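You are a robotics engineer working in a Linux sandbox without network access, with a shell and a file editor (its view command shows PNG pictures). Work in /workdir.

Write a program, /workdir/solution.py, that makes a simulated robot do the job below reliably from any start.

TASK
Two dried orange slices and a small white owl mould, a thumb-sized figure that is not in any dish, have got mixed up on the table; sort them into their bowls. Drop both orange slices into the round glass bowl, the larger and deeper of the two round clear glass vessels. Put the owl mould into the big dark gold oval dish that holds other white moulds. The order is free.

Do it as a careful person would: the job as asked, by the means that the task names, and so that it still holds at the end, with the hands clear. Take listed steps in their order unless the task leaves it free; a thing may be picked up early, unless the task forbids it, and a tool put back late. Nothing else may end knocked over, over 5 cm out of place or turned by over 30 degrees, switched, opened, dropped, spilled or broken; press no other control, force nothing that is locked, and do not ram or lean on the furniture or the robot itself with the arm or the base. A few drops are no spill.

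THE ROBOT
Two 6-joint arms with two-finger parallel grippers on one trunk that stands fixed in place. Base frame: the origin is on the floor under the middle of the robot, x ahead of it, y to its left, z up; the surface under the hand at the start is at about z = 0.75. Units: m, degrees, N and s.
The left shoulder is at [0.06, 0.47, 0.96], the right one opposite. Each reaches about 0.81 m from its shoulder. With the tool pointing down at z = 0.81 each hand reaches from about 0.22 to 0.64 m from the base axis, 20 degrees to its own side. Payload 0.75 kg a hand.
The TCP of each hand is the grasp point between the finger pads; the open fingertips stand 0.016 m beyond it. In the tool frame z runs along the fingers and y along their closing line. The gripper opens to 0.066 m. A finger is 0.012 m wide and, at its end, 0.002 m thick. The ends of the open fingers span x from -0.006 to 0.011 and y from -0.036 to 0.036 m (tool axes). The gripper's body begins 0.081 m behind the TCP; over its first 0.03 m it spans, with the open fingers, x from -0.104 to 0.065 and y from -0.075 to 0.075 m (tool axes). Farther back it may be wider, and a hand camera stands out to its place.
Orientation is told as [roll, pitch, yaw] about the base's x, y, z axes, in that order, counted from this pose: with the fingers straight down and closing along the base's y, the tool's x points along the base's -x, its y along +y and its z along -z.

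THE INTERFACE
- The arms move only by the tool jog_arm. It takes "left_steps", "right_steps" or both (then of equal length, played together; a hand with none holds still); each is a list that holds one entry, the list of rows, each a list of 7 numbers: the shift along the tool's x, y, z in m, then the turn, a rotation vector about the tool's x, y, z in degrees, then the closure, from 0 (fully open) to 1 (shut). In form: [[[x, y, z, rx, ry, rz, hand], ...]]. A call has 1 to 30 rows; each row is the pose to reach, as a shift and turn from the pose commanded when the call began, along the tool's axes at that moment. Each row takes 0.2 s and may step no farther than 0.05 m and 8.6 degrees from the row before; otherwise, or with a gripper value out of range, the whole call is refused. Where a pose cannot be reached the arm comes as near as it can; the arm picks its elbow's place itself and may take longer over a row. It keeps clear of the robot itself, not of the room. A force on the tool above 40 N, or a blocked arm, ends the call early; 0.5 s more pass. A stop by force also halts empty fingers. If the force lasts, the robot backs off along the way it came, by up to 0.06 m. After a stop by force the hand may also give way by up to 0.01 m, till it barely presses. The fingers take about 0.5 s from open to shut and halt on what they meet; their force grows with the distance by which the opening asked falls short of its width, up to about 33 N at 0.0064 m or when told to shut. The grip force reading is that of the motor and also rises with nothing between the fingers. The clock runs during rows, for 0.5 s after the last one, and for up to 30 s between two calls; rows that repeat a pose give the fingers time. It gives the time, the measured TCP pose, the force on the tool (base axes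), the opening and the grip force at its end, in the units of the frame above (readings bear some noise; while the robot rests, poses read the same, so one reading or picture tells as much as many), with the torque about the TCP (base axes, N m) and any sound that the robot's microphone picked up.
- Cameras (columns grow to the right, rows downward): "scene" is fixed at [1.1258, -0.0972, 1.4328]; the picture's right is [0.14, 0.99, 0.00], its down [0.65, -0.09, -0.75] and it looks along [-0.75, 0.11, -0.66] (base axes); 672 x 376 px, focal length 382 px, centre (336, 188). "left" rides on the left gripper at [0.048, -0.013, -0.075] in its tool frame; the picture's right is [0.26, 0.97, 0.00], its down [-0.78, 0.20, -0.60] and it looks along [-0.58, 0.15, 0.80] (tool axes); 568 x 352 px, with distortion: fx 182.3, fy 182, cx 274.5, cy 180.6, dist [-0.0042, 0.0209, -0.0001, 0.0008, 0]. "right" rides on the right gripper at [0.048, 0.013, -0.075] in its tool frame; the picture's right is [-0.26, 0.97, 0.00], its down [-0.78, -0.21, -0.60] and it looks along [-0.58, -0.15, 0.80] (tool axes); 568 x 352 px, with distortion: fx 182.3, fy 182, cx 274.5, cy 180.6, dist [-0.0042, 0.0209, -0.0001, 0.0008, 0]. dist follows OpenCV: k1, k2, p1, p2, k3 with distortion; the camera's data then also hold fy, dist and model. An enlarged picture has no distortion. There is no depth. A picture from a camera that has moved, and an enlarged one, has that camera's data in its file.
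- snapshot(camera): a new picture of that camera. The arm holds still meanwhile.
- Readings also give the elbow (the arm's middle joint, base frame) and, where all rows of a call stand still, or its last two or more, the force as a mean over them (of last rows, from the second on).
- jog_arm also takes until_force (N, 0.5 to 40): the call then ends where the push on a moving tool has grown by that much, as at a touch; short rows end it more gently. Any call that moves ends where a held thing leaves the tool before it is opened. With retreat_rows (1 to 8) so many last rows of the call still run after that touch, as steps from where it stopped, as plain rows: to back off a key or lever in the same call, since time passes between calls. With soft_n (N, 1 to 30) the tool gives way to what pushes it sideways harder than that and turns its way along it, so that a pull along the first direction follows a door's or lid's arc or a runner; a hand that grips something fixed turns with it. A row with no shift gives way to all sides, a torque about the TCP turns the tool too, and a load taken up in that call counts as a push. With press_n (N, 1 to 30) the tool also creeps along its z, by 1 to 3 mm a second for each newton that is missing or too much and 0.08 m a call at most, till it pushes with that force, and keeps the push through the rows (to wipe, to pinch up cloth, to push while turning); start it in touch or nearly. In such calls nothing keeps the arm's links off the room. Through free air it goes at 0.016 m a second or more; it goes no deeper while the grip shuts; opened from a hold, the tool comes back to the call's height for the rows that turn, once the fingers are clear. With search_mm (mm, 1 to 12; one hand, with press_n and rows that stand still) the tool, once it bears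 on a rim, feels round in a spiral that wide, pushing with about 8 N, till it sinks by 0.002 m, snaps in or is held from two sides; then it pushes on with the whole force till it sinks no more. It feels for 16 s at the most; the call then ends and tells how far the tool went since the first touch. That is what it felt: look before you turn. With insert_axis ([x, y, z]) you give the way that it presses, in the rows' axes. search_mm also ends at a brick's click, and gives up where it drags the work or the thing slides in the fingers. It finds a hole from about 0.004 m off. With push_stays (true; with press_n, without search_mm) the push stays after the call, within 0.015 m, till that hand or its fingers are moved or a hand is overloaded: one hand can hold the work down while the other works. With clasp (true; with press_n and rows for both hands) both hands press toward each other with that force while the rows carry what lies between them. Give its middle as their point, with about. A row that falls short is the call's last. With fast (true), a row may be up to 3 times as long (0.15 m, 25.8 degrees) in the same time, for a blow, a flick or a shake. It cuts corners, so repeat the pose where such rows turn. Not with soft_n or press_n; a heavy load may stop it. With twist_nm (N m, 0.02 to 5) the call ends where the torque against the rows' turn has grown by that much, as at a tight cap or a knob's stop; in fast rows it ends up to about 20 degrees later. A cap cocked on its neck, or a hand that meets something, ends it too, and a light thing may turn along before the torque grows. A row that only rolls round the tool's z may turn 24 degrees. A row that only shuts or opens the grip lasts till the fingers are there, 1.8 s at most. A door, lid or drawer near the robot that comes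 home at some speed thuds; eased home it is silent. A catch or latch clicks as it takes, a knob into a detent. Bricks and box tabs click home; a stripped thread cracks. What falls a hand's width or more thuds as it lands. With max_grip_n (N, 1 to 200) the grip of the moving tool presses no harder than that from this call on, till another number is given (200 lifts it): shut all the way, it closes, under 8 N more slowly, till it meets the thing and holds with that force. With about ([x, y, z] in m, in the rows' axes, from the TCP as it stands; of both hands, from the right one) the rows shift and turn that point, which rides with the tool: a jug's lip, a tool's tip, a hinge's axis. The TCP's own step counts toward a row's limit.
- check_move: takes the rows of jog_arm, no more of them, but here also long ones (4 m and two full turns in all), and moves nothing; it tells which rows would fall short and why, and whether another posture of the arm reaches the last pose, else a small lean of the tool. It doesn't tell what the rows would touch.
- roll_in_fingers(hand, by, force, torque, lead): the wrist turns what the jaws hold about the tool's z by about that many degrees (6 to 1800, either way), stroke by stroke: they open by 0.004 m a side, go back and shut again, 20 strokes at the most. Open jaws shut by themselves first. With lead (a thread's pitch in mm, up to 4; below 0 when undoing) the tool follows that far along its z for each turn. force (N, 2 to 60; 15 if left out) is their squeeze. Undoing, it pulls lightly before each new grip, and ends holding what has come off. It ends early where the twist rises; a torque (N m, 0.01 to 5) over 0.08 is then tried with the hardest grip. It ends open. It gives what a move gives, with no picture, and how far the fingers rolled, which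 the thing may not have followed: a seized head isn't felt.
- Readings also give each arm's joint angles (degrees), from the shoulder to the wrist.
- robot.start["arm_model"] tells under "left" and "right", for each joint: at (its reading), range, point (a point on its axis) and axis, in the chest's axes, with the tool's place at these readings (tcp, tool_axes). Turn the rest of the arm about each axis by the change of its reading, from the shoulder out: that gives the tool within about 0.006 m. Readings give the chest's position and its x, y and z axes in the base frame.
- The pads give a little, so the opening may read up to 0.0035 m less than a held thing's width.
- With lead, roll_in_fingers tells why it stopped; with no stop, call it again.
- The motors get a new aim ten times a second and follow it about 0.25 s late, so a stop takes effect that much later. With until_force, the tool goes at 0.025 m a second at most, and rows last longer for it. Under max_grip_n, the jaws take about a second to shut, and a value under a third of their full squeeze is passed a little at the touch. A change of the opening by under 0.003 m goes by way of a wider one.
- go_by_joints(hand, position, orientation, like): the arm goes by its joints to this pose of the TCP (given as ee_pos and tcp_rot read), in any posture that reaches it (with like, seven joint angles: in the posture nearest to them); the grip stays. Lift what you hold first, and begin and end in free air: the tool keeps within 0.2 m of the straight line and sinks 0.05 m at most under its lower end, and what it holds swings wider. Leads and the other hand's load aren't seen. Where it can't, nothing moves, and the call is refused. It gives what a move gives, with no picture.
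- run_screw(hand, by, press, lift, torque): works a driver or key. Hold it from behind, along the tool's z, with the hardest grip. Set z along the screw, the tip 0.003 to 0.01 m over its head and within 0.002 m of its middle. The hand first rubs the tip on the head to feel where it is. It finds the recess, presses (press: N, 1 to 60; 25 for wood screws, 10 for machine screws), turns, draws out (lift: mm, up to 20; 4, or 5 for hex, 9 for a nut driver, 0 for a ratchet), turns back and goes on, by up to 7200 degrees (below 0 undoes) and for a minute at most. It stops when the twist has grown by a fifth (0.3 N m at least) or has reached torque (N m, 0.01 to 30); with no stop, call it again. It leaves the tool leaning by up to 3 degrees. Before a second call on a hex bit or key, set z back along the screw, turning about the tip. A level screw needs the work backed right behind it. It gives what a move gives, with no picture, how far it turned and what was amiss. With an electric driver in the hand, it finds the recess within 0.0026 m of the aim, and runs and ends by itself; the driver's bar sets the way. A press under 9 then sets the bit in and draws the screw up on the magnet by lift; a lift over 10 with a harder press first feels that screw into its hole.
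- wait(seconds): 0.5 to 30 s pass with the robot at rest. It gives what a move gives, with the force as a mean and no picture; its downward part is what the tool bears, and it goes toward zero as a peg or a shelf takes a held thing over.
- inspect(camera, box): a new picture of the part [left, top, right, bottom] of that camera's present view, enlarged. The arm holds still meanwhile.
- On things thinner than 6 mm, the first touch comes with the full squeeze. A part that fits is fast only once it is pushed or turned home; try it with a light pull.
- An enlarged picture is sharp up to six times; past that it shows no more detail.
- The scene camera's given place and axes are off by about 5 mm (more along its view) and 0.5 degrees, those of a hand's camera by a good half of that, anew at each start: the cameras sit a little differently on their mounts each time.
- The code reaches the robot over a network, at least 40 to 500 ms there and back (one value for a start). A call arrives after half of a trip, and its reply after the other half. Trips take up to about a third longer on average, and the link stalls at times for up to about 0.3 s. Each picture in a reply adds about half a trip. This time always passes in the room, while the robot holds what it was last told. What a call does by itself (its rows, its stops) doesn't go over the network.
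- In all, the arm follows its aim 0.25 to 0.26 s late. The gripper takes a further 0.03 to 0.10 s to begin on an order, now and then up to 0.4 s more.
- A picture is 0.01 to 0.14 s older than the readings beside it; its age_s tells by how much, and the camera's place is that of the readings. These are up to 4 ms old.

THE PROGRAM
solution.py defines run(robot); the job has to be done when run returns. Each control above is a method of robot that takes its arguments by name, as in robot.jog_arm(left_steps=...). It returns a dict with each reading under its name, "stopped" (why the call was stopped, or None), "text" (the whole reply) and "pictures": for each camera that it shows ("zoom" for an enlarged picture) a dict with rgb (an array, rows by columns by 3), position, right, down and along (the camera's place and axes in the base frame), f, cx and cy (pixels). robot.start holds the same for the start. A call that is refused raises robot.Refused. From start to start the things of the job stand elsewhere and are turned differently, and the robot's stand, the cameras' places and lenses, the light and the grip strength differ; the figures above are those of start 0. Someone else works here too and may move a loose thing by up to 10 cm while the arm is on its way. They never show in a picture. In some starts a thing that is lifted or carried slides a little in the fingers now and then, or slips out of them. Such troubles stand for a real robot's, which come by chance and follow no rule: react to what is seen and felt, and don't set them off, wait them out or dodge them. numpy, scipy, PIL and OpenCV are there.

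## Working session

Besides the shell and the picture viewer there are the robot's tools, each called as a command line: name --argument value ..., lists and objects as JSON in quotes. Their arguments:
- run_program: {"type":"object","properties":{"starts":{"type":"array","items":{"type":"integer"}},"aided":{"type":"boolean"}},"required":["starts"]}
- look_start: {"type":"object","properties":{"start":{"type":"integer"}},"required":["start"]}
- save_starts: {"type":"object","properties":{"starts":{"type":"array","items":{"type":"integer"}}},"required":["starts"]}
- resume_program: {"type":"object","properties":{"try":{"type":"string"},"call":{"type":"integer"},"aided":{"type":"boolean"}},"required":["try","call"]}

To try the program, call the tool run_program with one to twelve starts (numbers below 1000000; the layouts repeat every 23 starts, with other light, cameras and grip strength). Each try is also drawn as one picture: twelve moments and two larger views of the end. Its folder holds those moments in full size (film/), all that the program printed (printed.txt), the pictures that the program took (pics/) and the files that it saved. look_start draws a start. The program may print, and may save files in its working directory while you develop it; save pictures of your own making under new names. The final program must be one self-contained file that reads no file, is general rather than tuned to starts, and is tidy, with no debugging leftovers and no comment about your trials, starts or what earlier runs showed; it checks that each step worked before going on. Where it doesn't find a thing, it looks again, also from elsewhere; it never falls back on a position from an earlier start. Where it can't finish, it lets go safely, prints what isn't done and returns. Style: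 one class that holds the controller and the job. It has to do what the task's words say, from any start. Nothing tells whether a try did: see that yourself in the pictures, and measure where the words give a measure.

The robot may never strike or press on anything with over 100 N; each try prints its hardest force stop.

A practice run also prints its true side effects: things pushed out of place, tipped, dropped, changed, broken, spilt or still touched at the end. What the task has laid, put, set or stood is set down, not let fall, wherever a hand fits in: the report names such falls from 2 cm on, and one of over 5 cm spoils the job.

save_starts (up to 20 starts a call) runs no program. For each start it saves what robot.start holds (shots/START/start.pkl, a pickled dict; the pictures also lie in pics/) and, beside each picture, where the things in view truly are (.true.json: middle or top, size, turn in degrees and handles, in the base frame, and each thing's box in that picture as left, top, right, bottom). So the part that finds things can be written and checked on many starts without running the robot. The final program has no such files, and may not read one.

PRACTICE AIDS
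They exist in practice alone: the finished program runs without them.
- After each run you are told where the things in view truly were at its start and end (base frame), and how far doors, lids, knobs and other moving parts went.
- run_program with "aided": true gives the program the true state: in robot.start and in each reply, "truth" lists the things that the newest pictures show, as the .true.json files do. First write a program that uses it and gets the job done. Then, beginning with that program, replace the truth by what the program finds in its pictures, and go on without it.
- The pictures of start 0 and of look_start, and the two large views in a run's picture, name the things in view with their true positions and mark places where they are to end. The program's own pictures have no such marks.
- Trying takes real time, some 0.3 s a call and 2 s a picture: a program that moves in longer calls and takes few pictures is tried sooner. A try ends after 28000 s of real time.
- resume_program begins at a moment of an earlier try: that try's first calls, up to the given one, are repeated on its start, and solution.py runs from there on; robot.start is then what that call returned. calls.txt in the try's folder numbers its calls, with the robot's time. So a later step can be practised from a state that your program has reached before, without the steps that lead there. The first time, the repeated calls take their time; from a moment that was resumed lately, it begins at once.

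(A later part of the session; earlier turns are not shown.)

```bash
cd /workdir; cat src/a_head* src/b_geo* src/c_find*
```

```text
"""Sort two dried orange slices into the round glass bowl and the owl mould into the oval dish.

The scene camera gives a map of the table.  Every hand picture is matched to that
map, which tells where the hand truly is, and the views together give the things
and the heights around them.  Each grasp and release is planned against those
heights, corrected by a close look, and checked before the next step.
"""
from contextlib import suppress
from itertools import product
from types import SimpleNamespace as Record

import cv2
import numpy as np
from scipy.optimize import least_squares
from scipy.spatial.transform import Rotation

TABLE = 0.751
AREA = (0.12, 0.88, -0.56, 0.52)  # mapped part of the table: x from, x to, y from, y to
SIDE = {"left": 1, "right": -1}
DOWN = np.diag([-1.0, 1.0, -1.0])  # tool axes with the fingers straight down
UP = np.array([0.0, 0.0, 1.0])
FULL_OPENING = 0.066
TIP, TIP_FRONT, TIP_REAR = 0.016, -0.0016, 0.0083  # the end of a finger: its tool z, and its span in tool x


# ---------------------------------------------------------------- views and maps

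def turn(rotvec):
    return cv2.Rodrigues(np.asarray(rotvec, float))[0]


def turn_vector(rot):
    return Rotation.from_matrix(rot).as_rotvec()


def make_view(picture):
    """A picture without distortion, with its camera and a mask of usable pixels."""
    axes = np.stack([picture["right"], picture["down"], picture["along"]], 1)
    lens = np.array([[picture["f"], 0, picture["cx"] - 0.5], [0, picture["f"], picture["cy"] - 0.5], [0, 0, 1]])
    return Record(rgb=picture["rgb"], mask=np.ones(picture["rgb"].shape[:2], np.uint8), lens=lens,
                  pos=np.array(picture["position"], float), rot=Rotation.from_matrix(axes).as_matrix())


def altered(record, **fields):
    return Record(**{**vars(record), **fields})


def join_tiles(tiles):
    """One large view from enlarged parts of the same camera's picture."""
    f = tiles[0].lens[0, 0]
    corners = np.concatenate([(np.array([[0, 0], t.mask.shape[::-1]]) - t.lens[:2, 2]) * f / t.lens[0, 0]
                              for t in tiles])
    low, size = corners.min(0), tuple(np.ptp(corners, axis=0).astype(int))
    lens = np.array([[f, 0, -low[0]], [0, f, -low[1]], [0, 0, 1]])
    total, weight = np.zeros((size[1], size[0], 3), np.float32), np.zeros(size[::-1], np.float32)
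    for tile in tiles:
        warp = lens @ np.linalg.inv(tile.lens)
        blend = cv2.distanceTransform(np.pad(tile.mask[1:-1, 1:-1], 1), cv2.DIST_L2, 3)
        blend = cv2.warpPerspective(blend, warp, size)
        total += cv2.warpPerspective(tile.rgb, warp, size, borderMode=cv2.BORDER_REPLICATE) * blend[..., None]
        weight += blend
    rgb = (total / np.maximum(weight, 1e-6)[..., None]).astype(np.uint8)
    return altered(tiles[0], rgb=rgb, mask=(weight > 0).astype(np.uint8), lens=lens)


def project(view, points):
    local = (np.asarray(points) - view.pos) @ view.rot
    return local[..., :2] / np.maximum(local[..., 2:], 1e-3) * view.lens[0, 0] + view.lens[:2, 2]


def on_plane(origin, rays, z):
    return origin + rays * ((z - origin[2]) / rays[..., 2:])


def make_grid(area, step):
    """Cells over a part of the table: rows run along x, columns along y."""
    return Record(origin=np.array([area[0], area[2]]), step=step,
                  shape=(round((area[1] - area[0]) / step) + 1, round((area[3] - area[2]) / step) + 1))


def cell_places(grid):
    return np.moveaxis(np.indices(grid.shape), 0, -1) * grid.step + grid.origin


def look_up(image, grid, points):
    cells = np.rint((np.asarray(points)[..., :2] - grid.origin) / grid.step).astype(int)
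    return image[np.clip(cells[..., 0], 0, grid.shape[0] - 1), np.clip(cells[..., 1], 0, grid.shape[1] - 1)]


def plane_warp(view, grid, z):
    """The homography from (column, row) of a level grid to the view's pixels."""
    place = np.array([[0, grid.step, grid.origin[0]], [grid.step, 0, grid.origin[1]], [0, 0, z]])
    return view.lens @ view.rot.T @ (place - np.outer(view.pos, [0, 0, 1]))


def from_above(view, grid, z, image=None):
    """The view laid onto a level grid, and where that is valid."""
    warp, size = plane_warp(view, grid, z), grid.shape[::-1]
    image = view.rgb if image is None else image
    flat = cv2.warpPerspective(image, warp, size, flags=cv2.INTER_LINEAR | cv2.WARP_INVERSE_MAP)
    seen = cv2.warpPerspective(view.mask, warp, size, flags=cv2.INTER_NEAREST | cv2.WARP_INVERSE_MAP) > 0
    rows, columns = np.ogrid[:grid.shape[0], :grid.shape[1]]
    return flat, seen & (warp[2, 0] * columns + warp[2, 1] * rows + warp[2, 2] > 0)


def pixels_in(view, step):
    return step * view.lens[0, 0] / (1.2 * (view.pos[2] - TABLE))


def smoothed_for(view, step, image):
    """The image blurred just enough to be sampled at this step on the table."""
    pixels = pixels_in(view, step)
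    return cv2.GaussianBlur(image, (0, 0), 0.45 * pixels) if pixels > 1.3 else image


def log_grey(view):
    return np.log(view.rgb.astype(np.float32).mean(2) + 12)


def masked_blur(image, seen, sigma):
    weight = seen.astype(np.float32)
    return cv2.GaussianBlur(image * weight, (0, 0), sigma) / (cv2.GaussianBlur(weight, (0, 0), sigma) + 1e-4)


def texture(view, grid, fine, coarse):
    """The pattern on the table as this view shows it, free of shading."""
    grey, seen = from_above(view, grid, TABLE, smoothed_for(view, grid.step, log_grey(view)))
    band = masked_blur(grey, seen, fine / grid.step) - masked_blur(grey, seen, coarse / grid.step)
    return np.tanh(band / 0.1) * seen, seen


def finger_section(z):
    """A finger's front and rear edge (tool x) and its thickness at this tool z."""
    return [np.interp(z, [-0.04, TIP], ends) for ends in ([-0.026, TIP_FRONT], [0.028, TIP_REAR], [0.029, 0.003])]


def finger_corners(opening):
    """Corner points of the two fingers in tool axes."""
    sections = [(z, *finger_section(z)) for z in (TIP, -0.04, -0.081)]
    return [np.array([[x, side * (opening / 2 + out), z] for z, front, rear, thick in sections
                      for x in (front, rear) for out in (0, thick)]) for side in (-1, 1)]


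def hide(view, points, margin):
    """Mask out what the convex body with these corners covers."""
    hull = cv2.convexHull(np.clip(project(view, points), -9000, 9000).astype(np.int32))
    cv2.fillConvexPoly(view.mask, hull, 0)
    cv2.polylines(view.mask, [hull], True, 0, max(1, int(2 * margin * view.lens[0, 0])))


# ---------------------------------------------------------------- where the cameras truly are

MAP = make_grid(AREA, 0.001)
TIP_OUTLINE = np.array([[0.0106, 0.0075, 0.004], [TIP_REAR, 0.002, TIP], [TIP_REAR, 0, TIP], [TIP_FRONT, 0, TIP],
                        [-0.0057, 0.0011, 0.004]])


def camera_place(view):
    """Where a hand's camera sits, from the outline of the wide open fingers; None if that is not clear.

    The view and the result are in tool axes."""
    corners = np.array([((TIP_OUTLINE + [0, FULL_OPENING / 2, 0]) * [1, side, 1])[::side] for side in (-1, 1)])
    points = np.linspace(corners[:, :-1], corners[:, 1:], 12)[1:-1]
    along = project(view, corners[:, 1:]) - project(view, corners[:, :-1])
    outward = along[..., ::-1] * [-1, 1] / np.linalg.norm(along, axis=-1, keepdims=True)
    pos, red = view.pos, cv2.GaussianBlur(view.rgb[..., 0].astype(np.float32), (0, 0), 1)
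    for step, width, contrast in ((0.001, 4, 25), (0.0002, 1.5, 150)):
        choices = pos + step * np.array(list(product(range(-10, 11), repeat=3)))
        pixels = project(view, points + (view.pos - choices)[:, None, None, None])
        outside, inside = (cv2.remap(red, np.float32(pixels + way * outward).reshape(len(choices), -1, 2), None,
                                     cv2.INTER_LINEAR, borderMode=cv2.BORDER_REPLICATE) for way in (width, -width))
        best = np.tanh((outside - inside) / contrast).mean(1).argmax()
        pos = choices[best]
    return pos if (outside[best] - inside[best] > 8).mean() > 0.75 else None


def shifted(view, change, pivot):
    """The view moved by change[:3] and turned by change[3:] about a point."""
    rot = turn(change[3:])
    return altered(view, pos=pivot + change[:3] + rot @ (view.pos - pivot), rot=rot @ view.rot)


def match_patches(view, chart, search):
    """Pairs of table points: where the view puts a patch, and where the map has it."""
    pattern, seen = texture(view, MAP, 0.0012, 0.008)
    height = view.pos[2] - TABLE
    half = int(np.clip(90 * height, 12, 24))
    whole = cv2.erode(seen.astype(np.uint8), np.ones((2 * half + 1,) * 2, np.uint8), borderValue=0) > 0
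    whole &= chart.seen & (np.linalg.norm(chart.places - view.pos[:2], axis=2) < 1.3 * height + 0.02)
    edge, stride = half + search, max(8, int(np.sqrt(whole.sum() / 220)))
    pairs = []
    for i, j in np.argwhere(whole[edge:-edge:stride, edge:-edge:stride]) * stride + edge:
        patch = pattern[i - half:i + half + 1, j - half:j + half + 1]
        fit = cv2.matchTemplate(chart.pattern[i - edge:i + edge + 1, j - edge:j + edge + 1], patch,
                                cv2.TM_CCOEFF_NORMED)
        _, best, _, (b, a) = cv2.minMaxLoc(fit)
        if best > 0.45 and 0 < min(a, b) and max(a, b) < 2 * search:
            before, after = fit[[a - 1, a], [b, b - 1]], fit[[a + 1, a], [b, b + 1]]
            peak = np.array([a, b]) + (after - before) / (2 * (2 * best - before - after) + 1e-6)
            here = chart.places[i, j]
            pairs.append([[*here, TABLE], [*(here + (peak - search) * MAP.step), TABLE]])
    return np.array(pairs).reshape(-1, 2, 3)


def make_chart(scene):
    pattern, seen = texture(scene, MAP, 0.0012, 0.008)
    return Record(pattern=pattern, seen=seen, places=cell_places(MAP))


def register(view, tcp, chart, doubt):
    """The view with its true pose on the map, and the matches behind it; None if it does not match.

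    The doubt is how far off the view may be expected to show the table."""
    spread = np.repeat([1.3 * doubt, 4 * doubt], 3)
    stages = (round(3000 * doubt), 0.0012 + doubt / 8), (round(2 + 400 * doubt), 0.001 + doubt / 30)
    change, fitted = np.zeros(6), view
    for search, tolerance in stages:
        pairs = match_patches(fitted, chart, search)
        if len(pairs) < 10:
            return None
        flat = (pairs[..., :2] * 1000).astype(np.float32)
        _, good = cv2.findHomography(flat[:, 0].copy(), flat[:, 1].copy(), cv2.RANSAC, tolerance * 1000)
        if good is None or good.sum() < max(10, 0.25 * len(pairs)):
            return None
        pairs = pairs[good.ravel() > 0]
        rays, targets = (pairs[:, 0] - fitted.pos) @ fitted.rot, pairs[:, 1]

        def misfit(x):
            moved = shifted(view, x, tcp)
            slip = on_plane(moved.pos, rays @ moved.rot.T, TABLE) - targets
            return np.r_[slip[:, :2].ravel() / 0.0015, x / spread]

        change = least_squares(misfit, change, x_scale=spread).x
        fitted = shifted(view, change, tcp)
    if np.abs(change / spread).max() > 4:
        return None
    return altered(fitted, rays=rays, targets=targets, change=change)


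def adjust_scene(scene, sightings):
    """The scene view, corrected so that it agrees with the hands' views and readings.

    A sighting is (hand, view as read, TCP as read, view as registered)."""
    hands = list(SIDE)
    scene_rays = [(fitted.targets[::2] - scene.pos) @ scene.rot for *_, fitted in sightings]
    spread = np.r_[np.repeat([0.007, 0.008], 3), np.tile(np.repeat([0.006, 0.05], 3), 2),
                   np.tile(np.repeat([0.0015, 0.008], 3), len(sightings))]

    def misfit(x):
        parts = x.reshape(-1, 6)
        camera, slips = shifted(scene, parts[0], scene.pos), [x / spread]
        for k, (hand, view, tcp, fitted) in enumerate(sightings):
            moved = shifted(view, parts[1 + hands.index(hand)] + parts[3 + k], tcp)
            slip = (on_plane(moved.pos, fitted.rays[::2] @ moved.rot.T, TABLE)
                    - on_plane(camera.pos, scene_rays[k] @ camera.rot.T, TABLE))
            slips.append(slip[:, :2].ravel() / 0.0008)
        return np.concatenate(slips)

    return shifted(scene, least_squares(misfit, np.zeros(len(spread)), x_scale=spread).x[:6], scene.pos)


# ---------------------------------------------------------------- finding things by their outlines

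def ring(radius, z, other=None):
    """Points on a level circle or ellipse; radii and height in mm."""
    angles = np.linspace(0, 2 * np.pi, 40, endpoint=False)
    return np.stack([radius * np.cos(angles), (other or radius) * np.sin(angles), np.full(40, z)], 1) / 1000


def lathe(*profile):
    return np.concatenate([ring(radius, z) for radius, z in profile])


def square(half, z):
    return np.array([[-half, -half, z], [half, -half, z], [half, half, z], [-half, half, z]]) / 1000


def tiers(*profile):
    return [ring(radius, z) for radius, z in profile]


def make_shape(outlines, body, sure, step=0.002, yaws=(0,)):
    """Outlines are (points, tone, +1 if the tone is stronger inside); the body is a list of level tiers,
    each drawn over the one before; `sure` is the fit that scores 1, from which on a thing counts as found."""
    return Record(outlines=outlines, body=body, sure=sure, step=step, yaws=np.radians(yaws))


OWL = lathe((13.5, 0), (15.3, 12), (16, 23), (14.9, 36), (13, 46), (10.5, 48))
BELLY = lathe(*[(np.sqrt(44 ** 2 - (z - 38) ** 2), z) for z in range(0, 71, 7)])
DISH_FLOOR = ring(116, 0, 70)
SHAPES = {
    "large slice": make_shape([(ring(17.6, 4), "green", 1), (ring(14, 4), "green", -1)], tiers((21, 4)), 0.46),
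    "small slice": make_shape([(ring(16.2, 4), "green", 1), (ring(12.8, 4), "green", -1)], tiers((20, 4)), 0.46),
    "upturned large slice": make_shape([(lathe((20.5, 0), (20.5, 4)), "rind", 1)], tiers((21, 4)), 0.6),
    "upturned small slice": make_shape([(lathe((19, 0), (19, 4)), "rind", 1)], tiers((20, 4)), 0.6),
    "standing owl": make_shape([(OWL, "pale", 1)], tiers((15, 57)), 0.55),
    "standing white-on-white owl": make_shape([(OWL, "lines", 1)], tiers((15, 57)), 0.5),
    "lying owl": make_shape([(OWL[:, ::-1] + [-0.024, 0, 0.015], "pale", 1)], [ring(32, 30, 18)], 0.55,
                            0.003, range(0, 180, 20)),
    "bowl": make_shape([(ring(29.6, 72), "light", 1), (ring(31.7, 72), "light", -1), (ring(30.6, 72), "lines", 1),
                        (BELLY, "lines", 1)], tiers((46, 52), (43, 62), (38, 72)), 0.3),
    "dish": make_shape([(np.r_[ring(128, 0, 83), ring(153.5, 38, 105.5)], "red", 1)],
                       [ring(155, 39, 107), ring(140, 28, 93), ring(127, 14, 80), DISH_FLOOR], 0.42,
                       0.006, range(0, 180, 10)),
    "tealight glass": make_shape([(ring(24, 27), "light", 1), (ring(27, 27), "light", -1)], tiers((31, 28)), 0.3),
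    "square glass": make_shape([(square(26.7, 58), "light", 1), (square(30, 58), "light", -1)], [square(30, 59)],
                               0.35, 0.0025, range(0, 90, 15)),
    "cup": make_shape([(lathe((33, 0), (23, 89)), "pale", 1)], tiers((34, 22), (31, 45), (29, 67), (26, 90)), 0.47,
                      0.004),
    "bottle": make_shape([(lathe((10.5, 47), (10.5, 64)), "pale", 1)], tiers((13, 65)), 0.47),
    "candle": make_shape([(lathe((10.5, 136), (9, 290), (2, 303)), "olive", 1),
                          (lathe((44.5, 1), (44.5, 6)), "pale", 1)],
                         tiers((47, 25), (20, 137), (14, 312)), 0.38, 0.003),
}
TONES = {"light": (1.0, 0.5, 0.0), "green": (0.0, 1.0, 0.0), "pale": (-0.6, 0.0, 1.0), "red": (1.5, -1.5, 0.0),
         "rind": (2.0, -3.0, 0.8), "olive": (-2.0, 1.0, 0.0)}


def log_colours(view):
    return np.log(view.rgb + np.float32([25, 15, 12]))


def tone_image(view, tone, step):
    """A weighted sum of the log colours, smoothed for this step; not a number where the view is masked."""
    image = log_colours(view) @ np.float32(TONES[tone])
    return np.where(view.mask > 0, smoothed_for(view, step, image), np.float32(np.nan))


def line_image(view, step):
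    """Which way the lines and edges face, as a vector of twice that angle; it is short where they are unclear."""
    down, right = np.gradient(cv2.GaussianBlur(log_colours(view) @ np.float32(TONES["light"]), (0, 0), 0.7))
    tensor = np.dstack([right ** 2 - down ** 2, 2 * right * down, right ** 2 + down ** 2])
    tensor = cv2.GaussianBlur(tensor, (0, 0), max(0.8, 0.45 * pixels_in(view, step)))
    facing = tensor[..., :2] / (tensor[..., 2:] + np.median(tensor[..., 2]) + np.float32(1e-6))
    return np.where(view.mask[..., None] > 0, facing, np.float32(np.nan))


def placed(points, xy, yaw=0.0, z=TABLE):
    return points @ turn([0, 0, yaw]).T + [xy[0], xy[1], z]


def in_view(view, points, margin):
    depth = ((points - view.pos) @ view.rot[:, 2]).min()
    pixels, border = project(view, points), margin * view.lens[0, 0] / max(depth, 0.03)
    return depth > 0.01 and (pixels.max(0) > -border).all() and (pixels.min(0) - border < view.mask.shape[::-1]).all()


def outline_pixels(view, points, count):
    """Evenly spaced pixels on the outline of a convex body, and their inward normals."""
    hull = cv2.convexHull(project(view, points).astype(np.float32))[:, 0]
    hull = np.r_[hull, hull[:1]]
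    length = np.r_[0, np.cumsum(np.linalg.norm(np.diff(hull, axis=0), axis=1))]
    marks = np.linspace(0, length[-1], count, endpoint=False)
    pixels = np.stack([np.interp(marks, length, axis) for axis in hull.T], 1)
    along = np.roll(pixels, -1, 0) - np.roll(pixels, 1, 0)
    return pixels, along[:, ::-1] * [-1, 1] / (np.linalg.norm(along, axis=1, keepdims=True) + 1e-9)


def sample(image, places):
    return cv2.remap(image, places.astype(np.float32), None, cv2.INTER_LINEAR, borderValue=(np.nan, np.nan))


def outline_evidence(view, images, shape, xy, yaw, offsets, width, count):
    """For each offset from xy: how well the view's edges follow the shape, and how much of it is in view."""
    votes = []
    for points, tone, sign in shape.outlines:
        points = placed(points, xy, yaw)
        middle = points.mean(0)
        depth, centre = (middle - view.pos) @ view.rot[:, 2], project(view, middle)
        if depth < 0.03:
            return np.zeros((2, len(offsets)))
        pixels, inward = outline_pixels(view, points, count)
        places, image = (project(view, middle + offsets) - centre)[:, None] + pixels, images[tone]
        if tone == "lines":
            facing, (right, down) = sample(image, places), inward.T
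            votes.append(facing[..., 0] * (right ** 2 - down ** 2) + facing[..., 1] * 2 * right * down)
        else:
            across = inward * max(0.8, width * view.lens[0, 0] / depth)
            votes.append(np.tanh(sign * (sample(image, places + across) - sample(image, places - across)) / 0.25))
    votes = np.concatenate(votes, 1)
    return np.stack([np.nan_to_num(votes).mean(1), np.isfinite(votes).mean(1)])


def outline_scores(views, images, shape, xy, yaw, offsets, width, count):
    votes, seen = sum(outline_evidence(v, i, shape, xy, yaw, offsets, width, count) for v, i in zip(views, images))
    return votes / (seen + 0.3)


def lattice(steps):
    return np.stack([*np.meshgrid(steps, steps, indexing="ij"), np.zeros((len(steps),) * 2)], -1).reshape(-1, 3)


def spaced(low, high, span):
    count = int(np.ceil((high - low) / span))
    return (low + high) / 2 + (np.arange(count) - (count - 1) / 2) * span


def around(xy, reach):
    return xy[0] - reach, xy[0] + reach, xy[1] - reach, xy[1] + reach


def tone_images(views, shape, steps):
    step, tones = steps * shape.step, {tone for _, tone, _ in shape.outlines}
    return [{tone: line_image(view, step) if tone == "lines" else tone_image(view, tone, step) for tone in tones}
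            for view in views]


def score_in_place(views, thing):
    shape = SHAPES[thing.name]
    return outline_scores(views, tone_images(views, shape, 0.6), shape, thing.xy, thing.yaw, np.zeros((1, 3)),
                          0.55 * shape.step, 80)[0] / shape.sure


def find(views, name, area, keep=3):
    """The places in the area that look most like the shape of this name, best first."""
    shape = SHAPES[name]
    coarse, fine = tone_images(views, shape, 1.3), tone_images(views, shape, 0.6)
    offsets, span = lattice((np.arange(16) - 7.5) * shape.step), 16 * shape.step
    seeds = []
    for xy in product(spaced(*area[:2], span), spaced(*area[2:], span)):
        near = [k for k, view in enumerate(views) if in_view(view, placed(shape.outlines[0][0], xy), span / 2)]
        for yaw in shape.yaws if near else ():
            scores = outline_scores([views[k] for k in near], [coarse[k] for k in near], shape, xy, yaw, offsets,
                                    0.9 * shape.step, 32)
            seeds.append((scores.max(), offsets[scores.argmax(), :2] + xy, yaw))
    starts = []
    for _, xy, yaw in sorted(seeds, key=lambda seed: -seed[0]):
        if len(starts) < keep + 3 and all(np.linalg.norm(xy - other) > 0.4 * span for other, _ in starts):
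            starts.append((xy, yaw))
    found = []
    for xy, yaw in starts + [(np.reshape(area, (2, 2)).mean(1), 0.0)]:
        for scale in (0.5, 0.25):
            offsets = lattice(np.arange(-4, 5) * scale * shape.step)
            turns = np.linspace(-0.25, 0.25, 7) * scale if len(shape.yaws) > 1 else [0.0]
            scores = np.array([outline_scores(views, fine, shape, xy, yaw + extra, offsets, 0.55 * shape.step, 80)
                               for extra in turns])
            i, j = np.unravel_index(scores.argmax(), scores.shape)
            xy, yaw = xy + offsets[j, :2], yaw + turns[i]
        found.append(Record(name=name, kind=name.split()[-1], xy=xy, yaw=yaw, score=scores.max() / shape.sure,
                            body=shape.body))
    return distinct(found, 0.015)[:keep]


def distance(thing, other):
    return np.linalg.norm(thing.xy - other.xy)


def distinct(things, gap):
    """The things, best first, without those that lie close to a better one."""
    kept = []
    for thing in sorted(things, key=lambda thing: -thing.score):
        if all(distance(thing, other) > gap for other in kept):
            kept.append(thing)
    return kept


def find_any(views, names, area):
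    return distinct([thing for name in names for thing in find(views, name, area, 4)], 0.025)
```

```bash
cd /workdir; cat src/d_room*
```

```text
# ---------------------------------------------------------------- room for the hand

ROOM = make_grid((-0.1, 0.95, -0.7, 0.7), 0.002)
MARGINS = np.array([-4, 0, 3, 6, 9, 12, 16, 22]) / 1000
PLATFORM = np.array([[-0.1, -0.62, 0.086], [0.175, -0.62, 0.086], [0.175, 0.62, 0.086], [-0.1, 0.62, 0.086]])


def disc(radius):
    return cv2.getStructuringElement(cv2.MORPH_ELLIPSE, (2 * round(radius / ROOM.step) + 1,) * 2)


def drawn(body, xy=(0, 0), yaw=0.0):
    """Heights over the table of a body of tiers."""
    heights = np.zeros(ROOM.shape, np.float32)
    for tier in body:
        cells = (placed(tier, xy, yaw)[:, :2] - ROOM.origin) / ROOM.step
        cv2.fillPoly(heights, [np.rint(16 * cells[:, ::-1]).astype(np.int32)], float(tier[0, 2]), shift=4)
    return heights


def lies_in(xy, outline, thing):
    return cv2.pointPolygonTest(np.float32(placed(outline, thing.xy, thing.yaw)[:, :2]), tuple(map(float, xy)), 0) > 0


def mould_tiers(view, dish):
    """Whatever looks pale on the dish's floor, taken to be as tall as a mould, in the dish's own frame."""
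    pale, seen = from_above(view, ROOM, TABLE + 0.003, tone_image(view, "pale", 0.003))
    floor, seen = drawn([DISH_FLOOR + UP], dish.xy, dish.yaw) > 0, seen & np.isfinite(pale)
    bare = np.percentile(pale[floor & seen], 25) if (floor & seen).any() else 0
    taken = cv2.morphologyEx((floor & (~seen | (pale > bare + 0.8))).astype(np.uint8), cv2.MORPH_OPEN, disc(0.004))
    outlines = [cells[:, 0, ::-1] * ROOM.step + ROOM.origin - dish.xy
                for cells in cv2.findContours(taken, cv2.RETR_EXTERNAL, cv2.CHAIN_APPROX_SIMPLE)[0]]
    return [np.c_[outline, np.full(len(outline), 0.045)] @ turn(dish.yaw * UP) for outline in outlines]


def litter_map(views):
    """How much each cell stands out from the table in all views, as sticks, wicks and pipettes do."""
    litter = np.full(ROOM.shape, np.nan, np.float32)
    for view in views:
        pale, seen = from_above(view, ROOM, TABLE + 0.004, tone_image(view, "pale", 0.005))
        seen &= np.isfinite(pale)
        pale = np.where(seen, pale, 0).astype(np.float32)
        ridges = cv2.morphologyEx(np.where(seen, pale, pale.max()), cv2.MORPH_TOPHAT, disc(0.012))
        litter = np.fmin(litter, np.where(seen, ridges, np.nan))
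    return cv2.dilate(np.clip(np.nan_to_num(litter) / 0.15 - 1.5, 0, 1).astype(np.float32), disc(0.006))


def make_room(heights):
    """For each margin, the level that the hand must stay above."""
    grown = [(cv2.dilate if margin >= 0 else cv2.erode)(heights, disc(abs(margin))) for margin in MARGINS]
    return np.stack([np.where(h > 0, TABLE + h + margin, 0) for h, margin in zip(grown, MARGINS)], -1)


def hand_points(opening):
    """Points on the outside of the fingers and the gripper's body, in tool axes."""
    points = []
    for z in np.arange(TIP, -0.075, -0.007):
        front, rear, thick = finger_section(z)
        points += [[x, side * (opening / 2 + out), z] for side in (-1, 1)
                   for x, out in [(front, 0), (rear, 0), *((x, thick) for x in np.linspace(front, rear, 4))]]
    for x, y in product(np.linspace(-0.104, 0.068, 14), np.linspace(-0.075, 0.075, 12)):
        rim = abs(y) > 0.07 or not -0.1 < x < 0.06
        face = -0.072 if x > 0.025 and abs(y) < 0.04 else -0.081
        points += [[x, y, z] for z in ((face, -0.11, -0.14, -0.17) if rim else (face,))]
    return np.array(points)


def grasp_place(thing, places, rot, floor=TABLE):
    """Where the TCP is when it holds a thing that rests at one of these places.

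    A slice is held by the very ends of the fingers, with their lower corners on the floor."""
    feet = np.insert(places, 2, floor, axis=-1)
    if thing.kind == "owl":
        return feet + (0.021 if thing.name == "lying owl" else 0.027) * UP - 0.002 * rot[:, 0]
    bite = rot @ [(TIP_FRONT + TIP_REAR) / 2 - 0.0075 * rot[2, 0], 0, TIP]
    return feet - np.append(bite[:2], min(rot[2] @ [x, 0, TIP] for x in (TIP_FRONT, TIP_REAR)))


def held_points(thing, lean):
    """Points on the foot and the top of a thing that was grasped with this lean, in tool axes."""
    rot, tier = tool_axes(0, lean), thing.body[0][::2]
    return (np.r_[tier * [1, 1, 0], tier] - grasp_place(thing, np.zeros(2), rot, 0)) @ rot


def clearance(room, points):
    """The widest margin that each set of points keeps."""
    kept = (points[..., 2:] > look_up(room, ROOM, points)).all(-2).sum(-1)
    return np.r_[-0.02, MARGINS][kept]


def tool_axes(heading, lean):
    """Fingers down, leaning toward a heading by so many degrees; the closing line stays level."""
    return Rotation.from_euler("yz", [-lean, heading], degrees=True).as_matrix() @ DOWN


# ---------------------------------------------------------------- the arm

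JOINTS = [0, 1, 3, 4, 5, 6]
LINK, WRIST = 0.303, 0.2  # length of the upper arm and the forearm, and from the wrist to the TCP
REACH = 0.58  # from the shoulder to the wrist, with the elbow still bent
PLAY = np.radians([[-0.2, -2.1, -1.1, -0.2, -0.3, -0.3],  # how far a joint's aim leads it going down ...
                   [0.25, -0.1, 0.1, 0.15, 0.3, 0.25]])  # ... and going up in angle


def make_arm(start, hand):
    model, chest = start["arm_model"][hand], np.array(start["chest position"])
    axes = np.array(model["axis"])[JOINTS]
    return Record(at=np.radians(model["at"])[JOINTS], points=np.array(model["point"])[JOINTS] + chest,
                  axes=axes / np.linalg.norm(axes, axis=1, keepdims=True), tcp=np.array(model["tcp"]) + chest,
                  rot=Rotation.from_matrix(np.array(model["tool_axes"]).T).as_matrix(),
                  shoulder=np.array(model["point"][1]) + chest, aim=None, lead=PLAY.copy(), closure=0.0,
                  error=np.zeros(6), camera=None, load=None)


def forward(arm, angles):
    """The TCP's position and axes at these joint angles, and their Jacobian."""
    rot, shift, axes, points = np.eye(3), np.zeros(3), [], []
    for axis, point, angle in zip(arm.axes, arm.points, angles - arm.at):
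        axes.append(rot @ axis)
        points.append(rot @ point + shift)
        step = turn(axis * angle)
        rot, shift = rot @ step, rot @ (point - step @ point) + shift
    pos = rot @ arm.tcp + shift
    return pos, rot @ arm.rot, np.r_[np.cross(axes, pos - np.array(points)).T, np.transpose(axes)]


def inverse(arm, pos, rot, angles):
    """The joint angles near the given ones that reach this pose."""
    for _ in range(40):
        now_pos, now_rot, jacobian = forward(arm, angles)
        error = np.r_[pos - now_pos, turn_vector(rot @ now_rot.T)]
        if np.abs(error).max() < 1e-5:
            break
        step = np.linalg.solve(jacobian.T @ jacobian + 1e-5 * np.eye(6), jacobian.T @ error)
        angles = angles + step * min(1, 0.2 / np.abs(step).max())
    return angles


def stretch(arm, pos, rot):
    return np.linalg.norm(pos - WRIST * rot[:, 2] - arm.shoulder, axis=-1)


def wrist_is_bent(arm, pos, rot):
    """Whether the tool points clearly lower than the forearm; with the two in line, the wrist cannot follow."""
    out = pos - WRIST * rot[:, 2] - arm.shoulder
    span = np.linalg.norm(out[..., :2], axis=-1)
    forearm = np.arctan2(out[..., 2], span) - np.arccos(np.minimum(np.hypot(span, out[..., 2]) / (2 * LINK), 1))
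    return forearm - np.arctan2(rot[2, 2], out[..., :2] @ rot[:2, 2] / span) > np.radians(10)


def within_reach(arm, pos, rot, reach=REACH + 0.008):
    """The position drawn level toward the shoulder as far as the arm needs it."""
    out = pos - WRIST * rot[:, 2] - arm.shoulder
    span = np.sqrt(max(reach ** 2 - out[2] ** 2, 0.01))
    return pos - np.append(out[:2], 0) * max(0, 1 - span / np.linalg.norm(out[:2]))


def bearing(arm, xy):
    return np.degrees(np.arctan2(*(np.asarray(xy)[:2] - arm.shoulder[:2])[::-1]))


def best_stance(arm, room, spots_for, points, leans, headings=None, penalty=None):
    """The reachable stance that leaves the hand most room; spots_for gives the TCP's choices for its axes."""
    best, spots = Record(cost=np.inf), spots_for(DOWN)
    if not len(spots):
        return best
    ahead = bearing(arm, spots.mean(0))
    turns = np.arange(-90, 91, 7.5) if headings is None else (headings - ahead + 180) % 360 - 180
    for lean, away in product(leans, turns[np.abs(turns) <= 100]):
        rot = tool_axes(ahead + away, lean)
        spots = spots_for(rot)
        far = np.maximum(stretch(arm, spots, rot), stretch(arm, spots + 0.045 * UP, rot))
        reachable = (far < REACH) & wrist_is_bent(arm, spots, rot)
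        spots, far = spots[reachable], far[reachable]
        if len(spots):
            gaps = clearance(room, spots[:, None] + points @ rot.T)
            costs = (10 * np.exp(-gaps / 0.006) + (lean / 30) ** 2 + 0.5 * (away / 90) ** 2
                     + 20 * np.maximum(far - 0.55, 0) + (penalty(spots, rot) if penalty else 0))
            k = costs.argmin()
            if costs[k] < best.cost and gaps[k] >= MARGINS[0]:
                best = Record(cost=costs[k], pos=spots[k], rot=rot, lean=lean, gap=gaps[k])
    return best


def between(start, goal, share):
    """The pose that lies this share of the way from one pose to another."""
    return start[0] + share * (goal[0] - start[0]), turn(share * turn_vector(goal[1] @ start[1].T)) @ start[1]
```

```bash
cd /workdir; sed -n 1,320p src/e_job.py
```

```text
# ---------------------------------------------------------------- the controller and the job

WORK = (0.17, 0.80, -0.45, 0.45)  # where things are looked for ...
NEAR_WORK = (0.17, 0.68, -0.45, 0.45)  # ... and where they can be in the hands' way
OBSTACLES = ("cup", "bottle", "square glass", "tealight glass")
LOOKS = {"owl": ("standing owl", "standing white-on-white owl", "lying owl"),
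         "slice": ("large slice", "small slice", "upturned large slice", "upturned small slice")}
VESSELS = {"owl": "dish", "slice": "bowl"}
COUNTS = {"owl": 1, "slice": 2}
# For each kind: the opening before the grasp, the opening asked for, the range of the held width, the squeeze,
# the heights of the looks before the grasp, and how far it may slide down between the fingers and still be held.
GRASPS = {
    "owl": Record(opening=0.052, shut=0.015, widths=(0.022, 0.036), force=15, looks=(0.06, 0.048), slide=0.03),
    "slice": Record(opening=0.05, shut=0.028, widths=(0.0295, 0.042), force=5, looks=(0.045, 0.016), slide=0.008),
}
LEANS = (-10, 0, 6, 12, 18, 24, 30, 35)
FAR_BOX, NEAR_BOX, TIP_BOX = (132, 0, 416, 176), (62, 0, 488, 264), (190, 96, 360, 202)  # parts of a hand's picture
NEAR_SIGHTS = np.array([(0.18, 0.16, -25), (0.03, -0.04, -35), (0.0, 0.17, -15)])  # x from the middle of the things
WIDE_SIGHTS = np.array([(0.33, 0.33, -15), (0.56, 0.33, -10), (0.52, 0.03, -35)])
RIM = TABLE + 0.072  # of the bowl
RELEASE = 0.014  # how far the fingers open to let go
FRESH_DOUBT = 0.006  # how far off a hand may show the table after a long way
ROUNDS = 16


class Sorter:
    """Controls both arms and does the job.

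    Poses are (position, axes) on the map.  A step that has not worked raises RuntimeError."""

    def __init__(self, robot):
        self.robot, self.state = robot, robot.start
        self.arms = {hand: make_arm(robot.start, hand) for hand in SIDE}
        self.scene = self.chart = self.litter = self.room = None
        self.known, self.loose, self.moulds, self.missed = {}, [], [], []
        self.wanted, self.lifted = dict(COUNTS), set()

    # ------------------------------------------------------------ readings

    def joints(self, hand):
        return np.radians(self.state[hand + "_joint angles"])[JOINTS]

    def opening(self, hand):
        return self.state[hand + "_gripper_width"]

    def read_pose(self, hand):
        rot = Rotation.from_euler("xyz", self.state[hand + "_tcp_rot"], degrees=True).as_matrix()
        return np.array(self.state[hand + "_ee_pos"]), rot @ DOWN

    def pose(self, hand):
        (pos, rot), error = self.read_pose(hand), self.arms[hand].error
        return pos + error[:3], turn(error[3:]) @ rot

    def holds(self, hand):
        load = self.arms[hand].load
        return bool(load) and load.grasp.widths[0] < self.opening(hand) < load.grasp.widths[1]

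    def check_hold(self, hand):
        if not self.holds(hand):
            raise RuntimeError(f"the {self.arms[hand].load.thing.kind} is not between the fingers")

    # ------------------------------------------------------------ moving

    def send(self, hand, aims, **options):
        """Command these joint angles one after the other, as rows of tool steps."""
        arm, steps = self.arms[hand], []
        for before, aim in zip([arm.aim] + aims, aims):
            (pos, rot, _), (next_pos, next_rot, _) = forward(arm, before), forward(arm, aim)
            size = max(np.linalg.norm(next_pos - pos) / 0.04, np.linalg.norm(turn_vector(rot.T @ next_rot)) / 0.11)
            steps += list(np.linspace(before, aim, int(size) + 2)[1:])
        for part in np.array_split(steps, len(steps) // 30 + 1):
            pos, rot, _ = forward(arm, arm.aim)
            rows = [np.r_[(next_pos - pos) @ rot, np.degrees(turn_vector(rot.T @ next_rot)), arm.closure].tolist()
                    for next_pos, next_rot, _ in (forward(arm, aim) for aim in part)]
            self.state = self.robot.jog_arm(**{hand + "_steps": [rows]}, **options)
            if self.state["stopped"]:
                arm.aim = self.joints(hand)
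                raise RuntimeError(f"the {hand} arm was stopped: {self.state['stopped']}")
            if "out of reach" in self.state["text"]:
                arm.aim = self.joints(hand) + PLAY.mean(0)
                raise RuntimeError(f"the {hand} arm fell short of its pose")
            arm.aim = part[-1]

    def glide(self, hand, poses, pace=0.03, may_touch=False):
        """Go through these poses in straight lines, leading each joint by its play.

        The leads are corrected by where the joints end up, unless a touch may have held them back."""
        arm = self.arms[hand]
        angles = passed = self.joints(hand)
        here, aim, aims = forward(arm, angles)[:2], arm.aim, []
        moved, rising = np.zeros(6, bool), np.zeros(6, int)
        for pos, rot in poses:
            rot = turn(-arm.error[3:]) @ rot
            goal = within_reach(arm, pos - arm.error[:3], rot), rot
            size = max(np.linalg.norm(goal[0] - here[0]), np.linalg.norm(turn_vector(rot @ here[1].T)) / 4)
            for share in np.linspace(0, 1, int(1.4 * size / pace) + 2)[1:]:
                angles = inverse(arm, *between(here, goal, share * share * (3 - 2 * share)), angles)
                moves = np.abs(angles - passed) > 0.001
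                moved, rising = moved | moves, np.where(moves, angles > passed, rising)
                aim, passed = np.where(moves, (angles + arm.lead[rising, range(6)], angles), (aim, passed))
                aims.append(aim)
            here = goal
        self.send(hand, aims + [aim] * 2)
        if may_touch:
            moved &= (self.joints(hand) > passed) == rising
        lead = np.clip(aim - self.joints(hand), *(PLAY[rising, range(6)] + [[-0.025], [0.025]]))
        arm.lead[rising[moved], moved.nonzero()[0]] = lead[moved]

    def settle(self, hand, pos, rot, tolerance=0.002):
        """Go straight to a pose and correct what the hand then lacks."""
        for _ in range(5):
            self.glide(hand, [(pos, rot)], pace=0.015)
            miss = self.pose(hand)[0] - pos
            if np.hypot(*miss[:2]) < tolerance and abs(miss[2]) < 2 * tolerance:
                return
        if np.linalg.norm(miss) > tolerance + 0.006:
            raise RuntimeError(f"the {hand} hand does not get to its place")

    def touch_down(self, hand, pos, rot, leeway):
        """Sink toward a pose until the hand is pushed back or stays behind; above it, only a firm touch counts."""
        level = last = self.pose(hand)[0][2] - pos[2]
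        forces = []
        while level > -0.012:
            level -= max(0.001, level / 4)
            self.glide(hand, [(pos + level * UP, rot)], may_touch=True)
            reached, force = self.pose(hand)[0][2] - pos[2], self.state[hand + "_mean force"][2]
            push = force - np.percentile(forces, 75) if len(forces) > 2 and reached > level else 0
            lag = reached - level if forces and last - reached < 0.0006 else 0
            if max(push / 3, lag / 0.0025) > np.interp(reached, [0.001, 0.005], [1, 3.5]):
                if reached > leeway:
                    raise RuntimeError("something is in the way under the hand")
                return
            last = reached
            forces.append(force)
        raise RuntimeError("nothing was felt under the hand")

    def choose_way(self, hand, start, goal):
        """The way that is lowest and takes a load over the fewest things: poses, and the least height at each."""
        arm, points = self.arms[hand], hand_points(self.opening(hand))
        if arm.load:
            has_slid = self.opening(hand) < arm.load.width - 0.0015
            points = np.r_[points, arm.load.points + [0, 0, arm.load.grasp.slide * has_slid]]
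        middle, half_turned = between(start, goal, 0.5)
        outward = (middle - arm.shoulder) * [1, 1, 0]
        if half_turned[:, 0] @ outward > 0.5 * np.linalg.norm(outward):
            half_turned = turn(np.pi * UP) @ half_turned
        tops, ways = np.maximum(self.room[..., -1], TABLE + 0.02), []
        for detour in (0, 0.12, -0.12, 0.25, -0.25, 0.4, -0.4):
            via = middle + detour * np.cross(UP, goal[0] - start[0]), half_turned
            if detour and (via[0][0] < min(start[0][0], goal[0][0]) or stretch(arm, *via) > REACH):
                continue
            poses = [between(*ends, share) for ends in ((start, via), (via, goal)) for share in np.linspace(0, 1, 12)]
            places, hull = np.array([pos for pos, _ in poses]), np.array([pos + points @ rot.T for pos, rot in poses])
            floors = places[:, 2] + (look_up(tops, ROOM, hull) - hull[..., 2]).max(1)
            level = max(floors[floors > places[:, 2]], default=TABLE)
            cost = level + 0.03 * abs(detour) + 0.02 * sum(not wrist_is_bent(arm, *pose) for pose in poses)
            if arm.load:
                cost += 0.15 * look_up(np.maximum(self.room[..., -1] > 0, self.litter), ROOM, places).mean()
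            ways.append(Record(poses=poses, floors=floors, level=level, cost=cost))
        return min(ways, key=lambda way: way.cost)

    def travel(self, hand, pos, rot):
        """Rise, cross over and come down.  A load stays low while the way is clear, so that it cannot fall far."""
        arm, start = self.arms[hand], self.pose(hand)
        way, low = self.choose_way(hand, start, (pos, rot)), start[0][2] + 0.015
        climb = max(0, np.argmax(way.floors > low) - 2) if arm.load else 0
        middle, last = len(way.poses) // 2, len(way.poses) - 1
        marks = [(k, low) for k in sorted({0, min(middle, climb), climb}) if climb]
        marks += [(k, max(way.poses[k][0][2], way.level)) for k in sorted({climb, max(middle, climb), last})]
        poses = [(np.append(way.poses[k][0][:2], z), way.poses[k][1]) for k, z in marks]
        self.glide(hand, poses + [(pos, rot)], pace=0.025 if arm.load else 0.04)
        if arm.load:
            self.check_hold(hand)

    def grip(self, hand, opening, force=200):
        arm = self.arms[hand]
        arm.closure = 1 - min(opening / FULL_OPENING, 1)
        self.send(hand, [arm.aim] * 5, max_grip_n=force)

    def tuck(self, hand, aside=False):
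        """Put the hand where it is out of the cameras' way, or out of the other hand's."""
        arm, side = self.arms[hand], SIDE[hand]
        pos = np.array([0.27, 0.52 * side, 1.08] if aside else [0.14, 0.25 * side, 1.06])
        rot = tool_axes(0 if aside else -60 * side, 0)
        if arm.aim is not None:
            if np.linalg.norm(self.read_pose(hand)[0] - pos) < 0.04:
                return
            self.travel(hand, pos, rot)
        angles = Rotation.from_matrix(rot @ DOWN).as_euler("xyz", degrees=True)
        self.state = self.robot.go_by_joints(hand=hand, position=pos.tolist(), orientation=angles.tolist())
        arm.aim, arm.lead = inverse(arm, pos, rot, self.joints(hand)), PLAY.copy()

    # ------------------------------------------------------------ looking

    def picture(self, camera, box):
        return make_view(self.robot.inspect(camera=camera, box=[int(edge) for edge in box])["pictures"]["zoom"])

    def look_scene(self, area):
        """The scene camera's view of an area, joined from enlarged parts."""
        whole = make_view(self.robot.start["pictures"]["scene"])
        size = np.array(whole.mask.shape[::-1])
        pixels = np.clip(project(whole, list(product(area[:2], area[2:], (TABLE, TABLE + 0.04)))), 0, size)
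        part = size / 3
        low = np.minimum(pixels.min(0), size - part)
        high = np.maximum(pixels.max(0) - part, low)
        counts = np.ceil((high - low) / (part - 2)).astype(int) + 1
        corners = product(*map(np.linspace, low, high, counts))
        view = join_tiles([self.picture("scene", [*corner, *(corner + part)]) for corner in corners])
        return altered(view, pos=self.scene.pos, rot=self.scene.rot) if self.scene else view

    def without_candle(self, view):
        hide(view, placed(lathe((11, 60), (11, 300)), self.known["candle"].xy), 0.004)
        return view

    def map_table(self):
        """Draw the map anew from the scene camera's view of the whole table; give that view."""
        scene = self.look_scene(WORK)
        self.known["candle"] = find([scene], "candle", WORK)[0]
        self.chart = make_chart(self.without_candle(scene))
        return scene

    def locate_camera(self, hand):
        view, (pos, rot) = self.picture(hand, TIP_BOX), self.read_pose(hand)
        self.arms[hand].camera = camera_place(altered(view, pos=(view.pos - pos) @ rot, rot=rot.T @ view.rot))

    def hand_picture(self, hand, box):
        """The hand's view as the readings place it, without the fingers and what they hold."""
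        view, (pos, rot), arm = self.picture(hand, box), self.read_pose(hand), self.arms[hand]
        if arm.camera is not None:
            view.pos = pos + rot @ arm.camera
        for part in finger_corners(self.opening(hand)) + ([arm.load.points] if arm.load else []):
            hide(view, pos + part @ rot.T, 0.04)
        return view

    def place_view(self, hand, view, tcp, doubt):
        """Match a hand's view to the map, and take from that how far the hand is from its readings."""
        arm = self.arms[hand]
        guess = shifted(view, arm.error, tcp)
        for wider in (doubt, 0.015) if doubt == FRESH_DOUBT else (doubt,):
            fitted = register(guess, tcp + arm.error[:3], self.chart, wider)
            if fitted:
                arm.error = np.r_[arm.error[:3] + fitted.change[:3], turn_vector(fitted.rot @ view.rot.T)]
                return fitted
        return guess

    def look(self, hand, doubt):
        return self.place_view(hand, self.hand_picture(hand, NEAR_BOX), self.read_pose(hand)[0], doubt)

    def look_around(self, sights):
        """Pictures from above by both hands, each as (hand, view as read, TCP as read).

        A sight is the x, y and heading for the left hand; the right one mirrors it."""
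        pictures = []
        for hand, side in SIDE.items():
            for ahead, aside, heading in sights:
                for lean in range(5, 45, 5):
                    rot = tool_axes(heading * side, lean)
                    sight, camera = rot @ [-0.19, 0, 0.98], rot @ [0.048, -0.013 * side, -0.075]
                    pos = on_plane(np.array([ahead, aside * side, TABLE]), sight, 1.05 + camera[2]) - camera
                    if stretch(self.arms[hand], pos, rot) < 0.565:
                        break
                self.travel(hand, pos, rot)
                if self.arms[hand].camera is None and self.arms[hand].closure == 0:
                    self.locate_camera(hand)
                pictures.append((hand, self.hand_picture(hand, FAR_BOX), self.read_pose(hand)[0]))
            self.tuck(hand)
        return pictures

    # ------------------------------------------------------------ keeping track of the things

    def draw_room(self, without=None):
        things = [thing for thing in [*self.known.values(), *self.loose] if thing is not without]
        bodies = [drawn(thing.body + self.moulds * (thing.kind == "dish"), thing.xy, thing.yaw) for thing in things]
        self.room = make_room(np.max([drawn([PLATFORM])] + bodies, 0))

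    def stands_free(self, thing):
        return not any(lies_in(thing.xy, other.body[0], other) for other in self.known.values()
                       if other.name != thing.name)

    def find_again(self, thing, views, reach=0.012):
        """Tell whether the views show a thing within this reach of where it was, and if so, note its place."""
        names = [name for name in LOOKS.get(thing.kind, [thing.name]) if ("lying" in name) == ("lying" in thing.name)]
        matches = find_any(views, names, around(thing.xy, reach))
        if thing.kind == "dish" and score_in_place(views, thing) > 0.75 * max([1] + [match.score for match in matches]):
            return True
        for match in sorted(matches, key=lambda match: distance(match, thing)):
            faint = thing.score >= 1 and match.score > 0.6 and distance(match, thing) < 0.004
            if (faint or match.score >= 1) and self.stands_free(match):
                thing.xy, thing.yaw = match.xy, thing.yaw + (match.yaw - thing.yaw + np.pi / 2) % np.pi - np.pi / 2
                return True
        return False

    def has_moved(self, thing, view=None):
        """Find a thing again in a hand's view, or a vessel with the scene camera; tell whether it has moved."""
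        before = thing.xy
        if not (view and self.find_again(thing, [view])):
            if thing.kind in VESSELS.values():
                view = self.without_candle(self.look_scene(around(before, 0.2)))
            if not any(self.find_again(thing, [view], reach) for reach in (0.012, 0.12)):
                self.missed.append(altered(thing))
                raise RuntimeError(f"the {thing.kind} is not seen where it was")
        return np.linalg.norm(thing.xy - before) > 0.007

    def owl_is_in_dish(self, scene):
        """Whether something pale has joined the moulds in the dish."""
        dish = self.known["dish"]
        now, before = (drawn(moulds, dish.xy, dish.yaw) for moulds in (mould_tiers(scene, dish), self.moulds))
        return ((now > 0) & (cv2.dilate(before, disc(0.006)) == 0)).sum() * ROOM.step ** 2 > 0.0005

    def can_be_loose(self, match):
        """Whether a match stands free, within an arm's reach, and not where close looks have found nothing."""
        misses = sum(other.kind == match.kind and distance(other, match) < 0.015 for other in self.missed)
        span = min(np.linalg.norm(match.xy - arm.shoulder[:2]) for arm in self.arms.values())
        return self.stands_free(match) and span < REACH + 0.12 and misses < 2

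    def count_loose(self, kind):
        return sum(thing.kind == kind for thing in self.loose)
```

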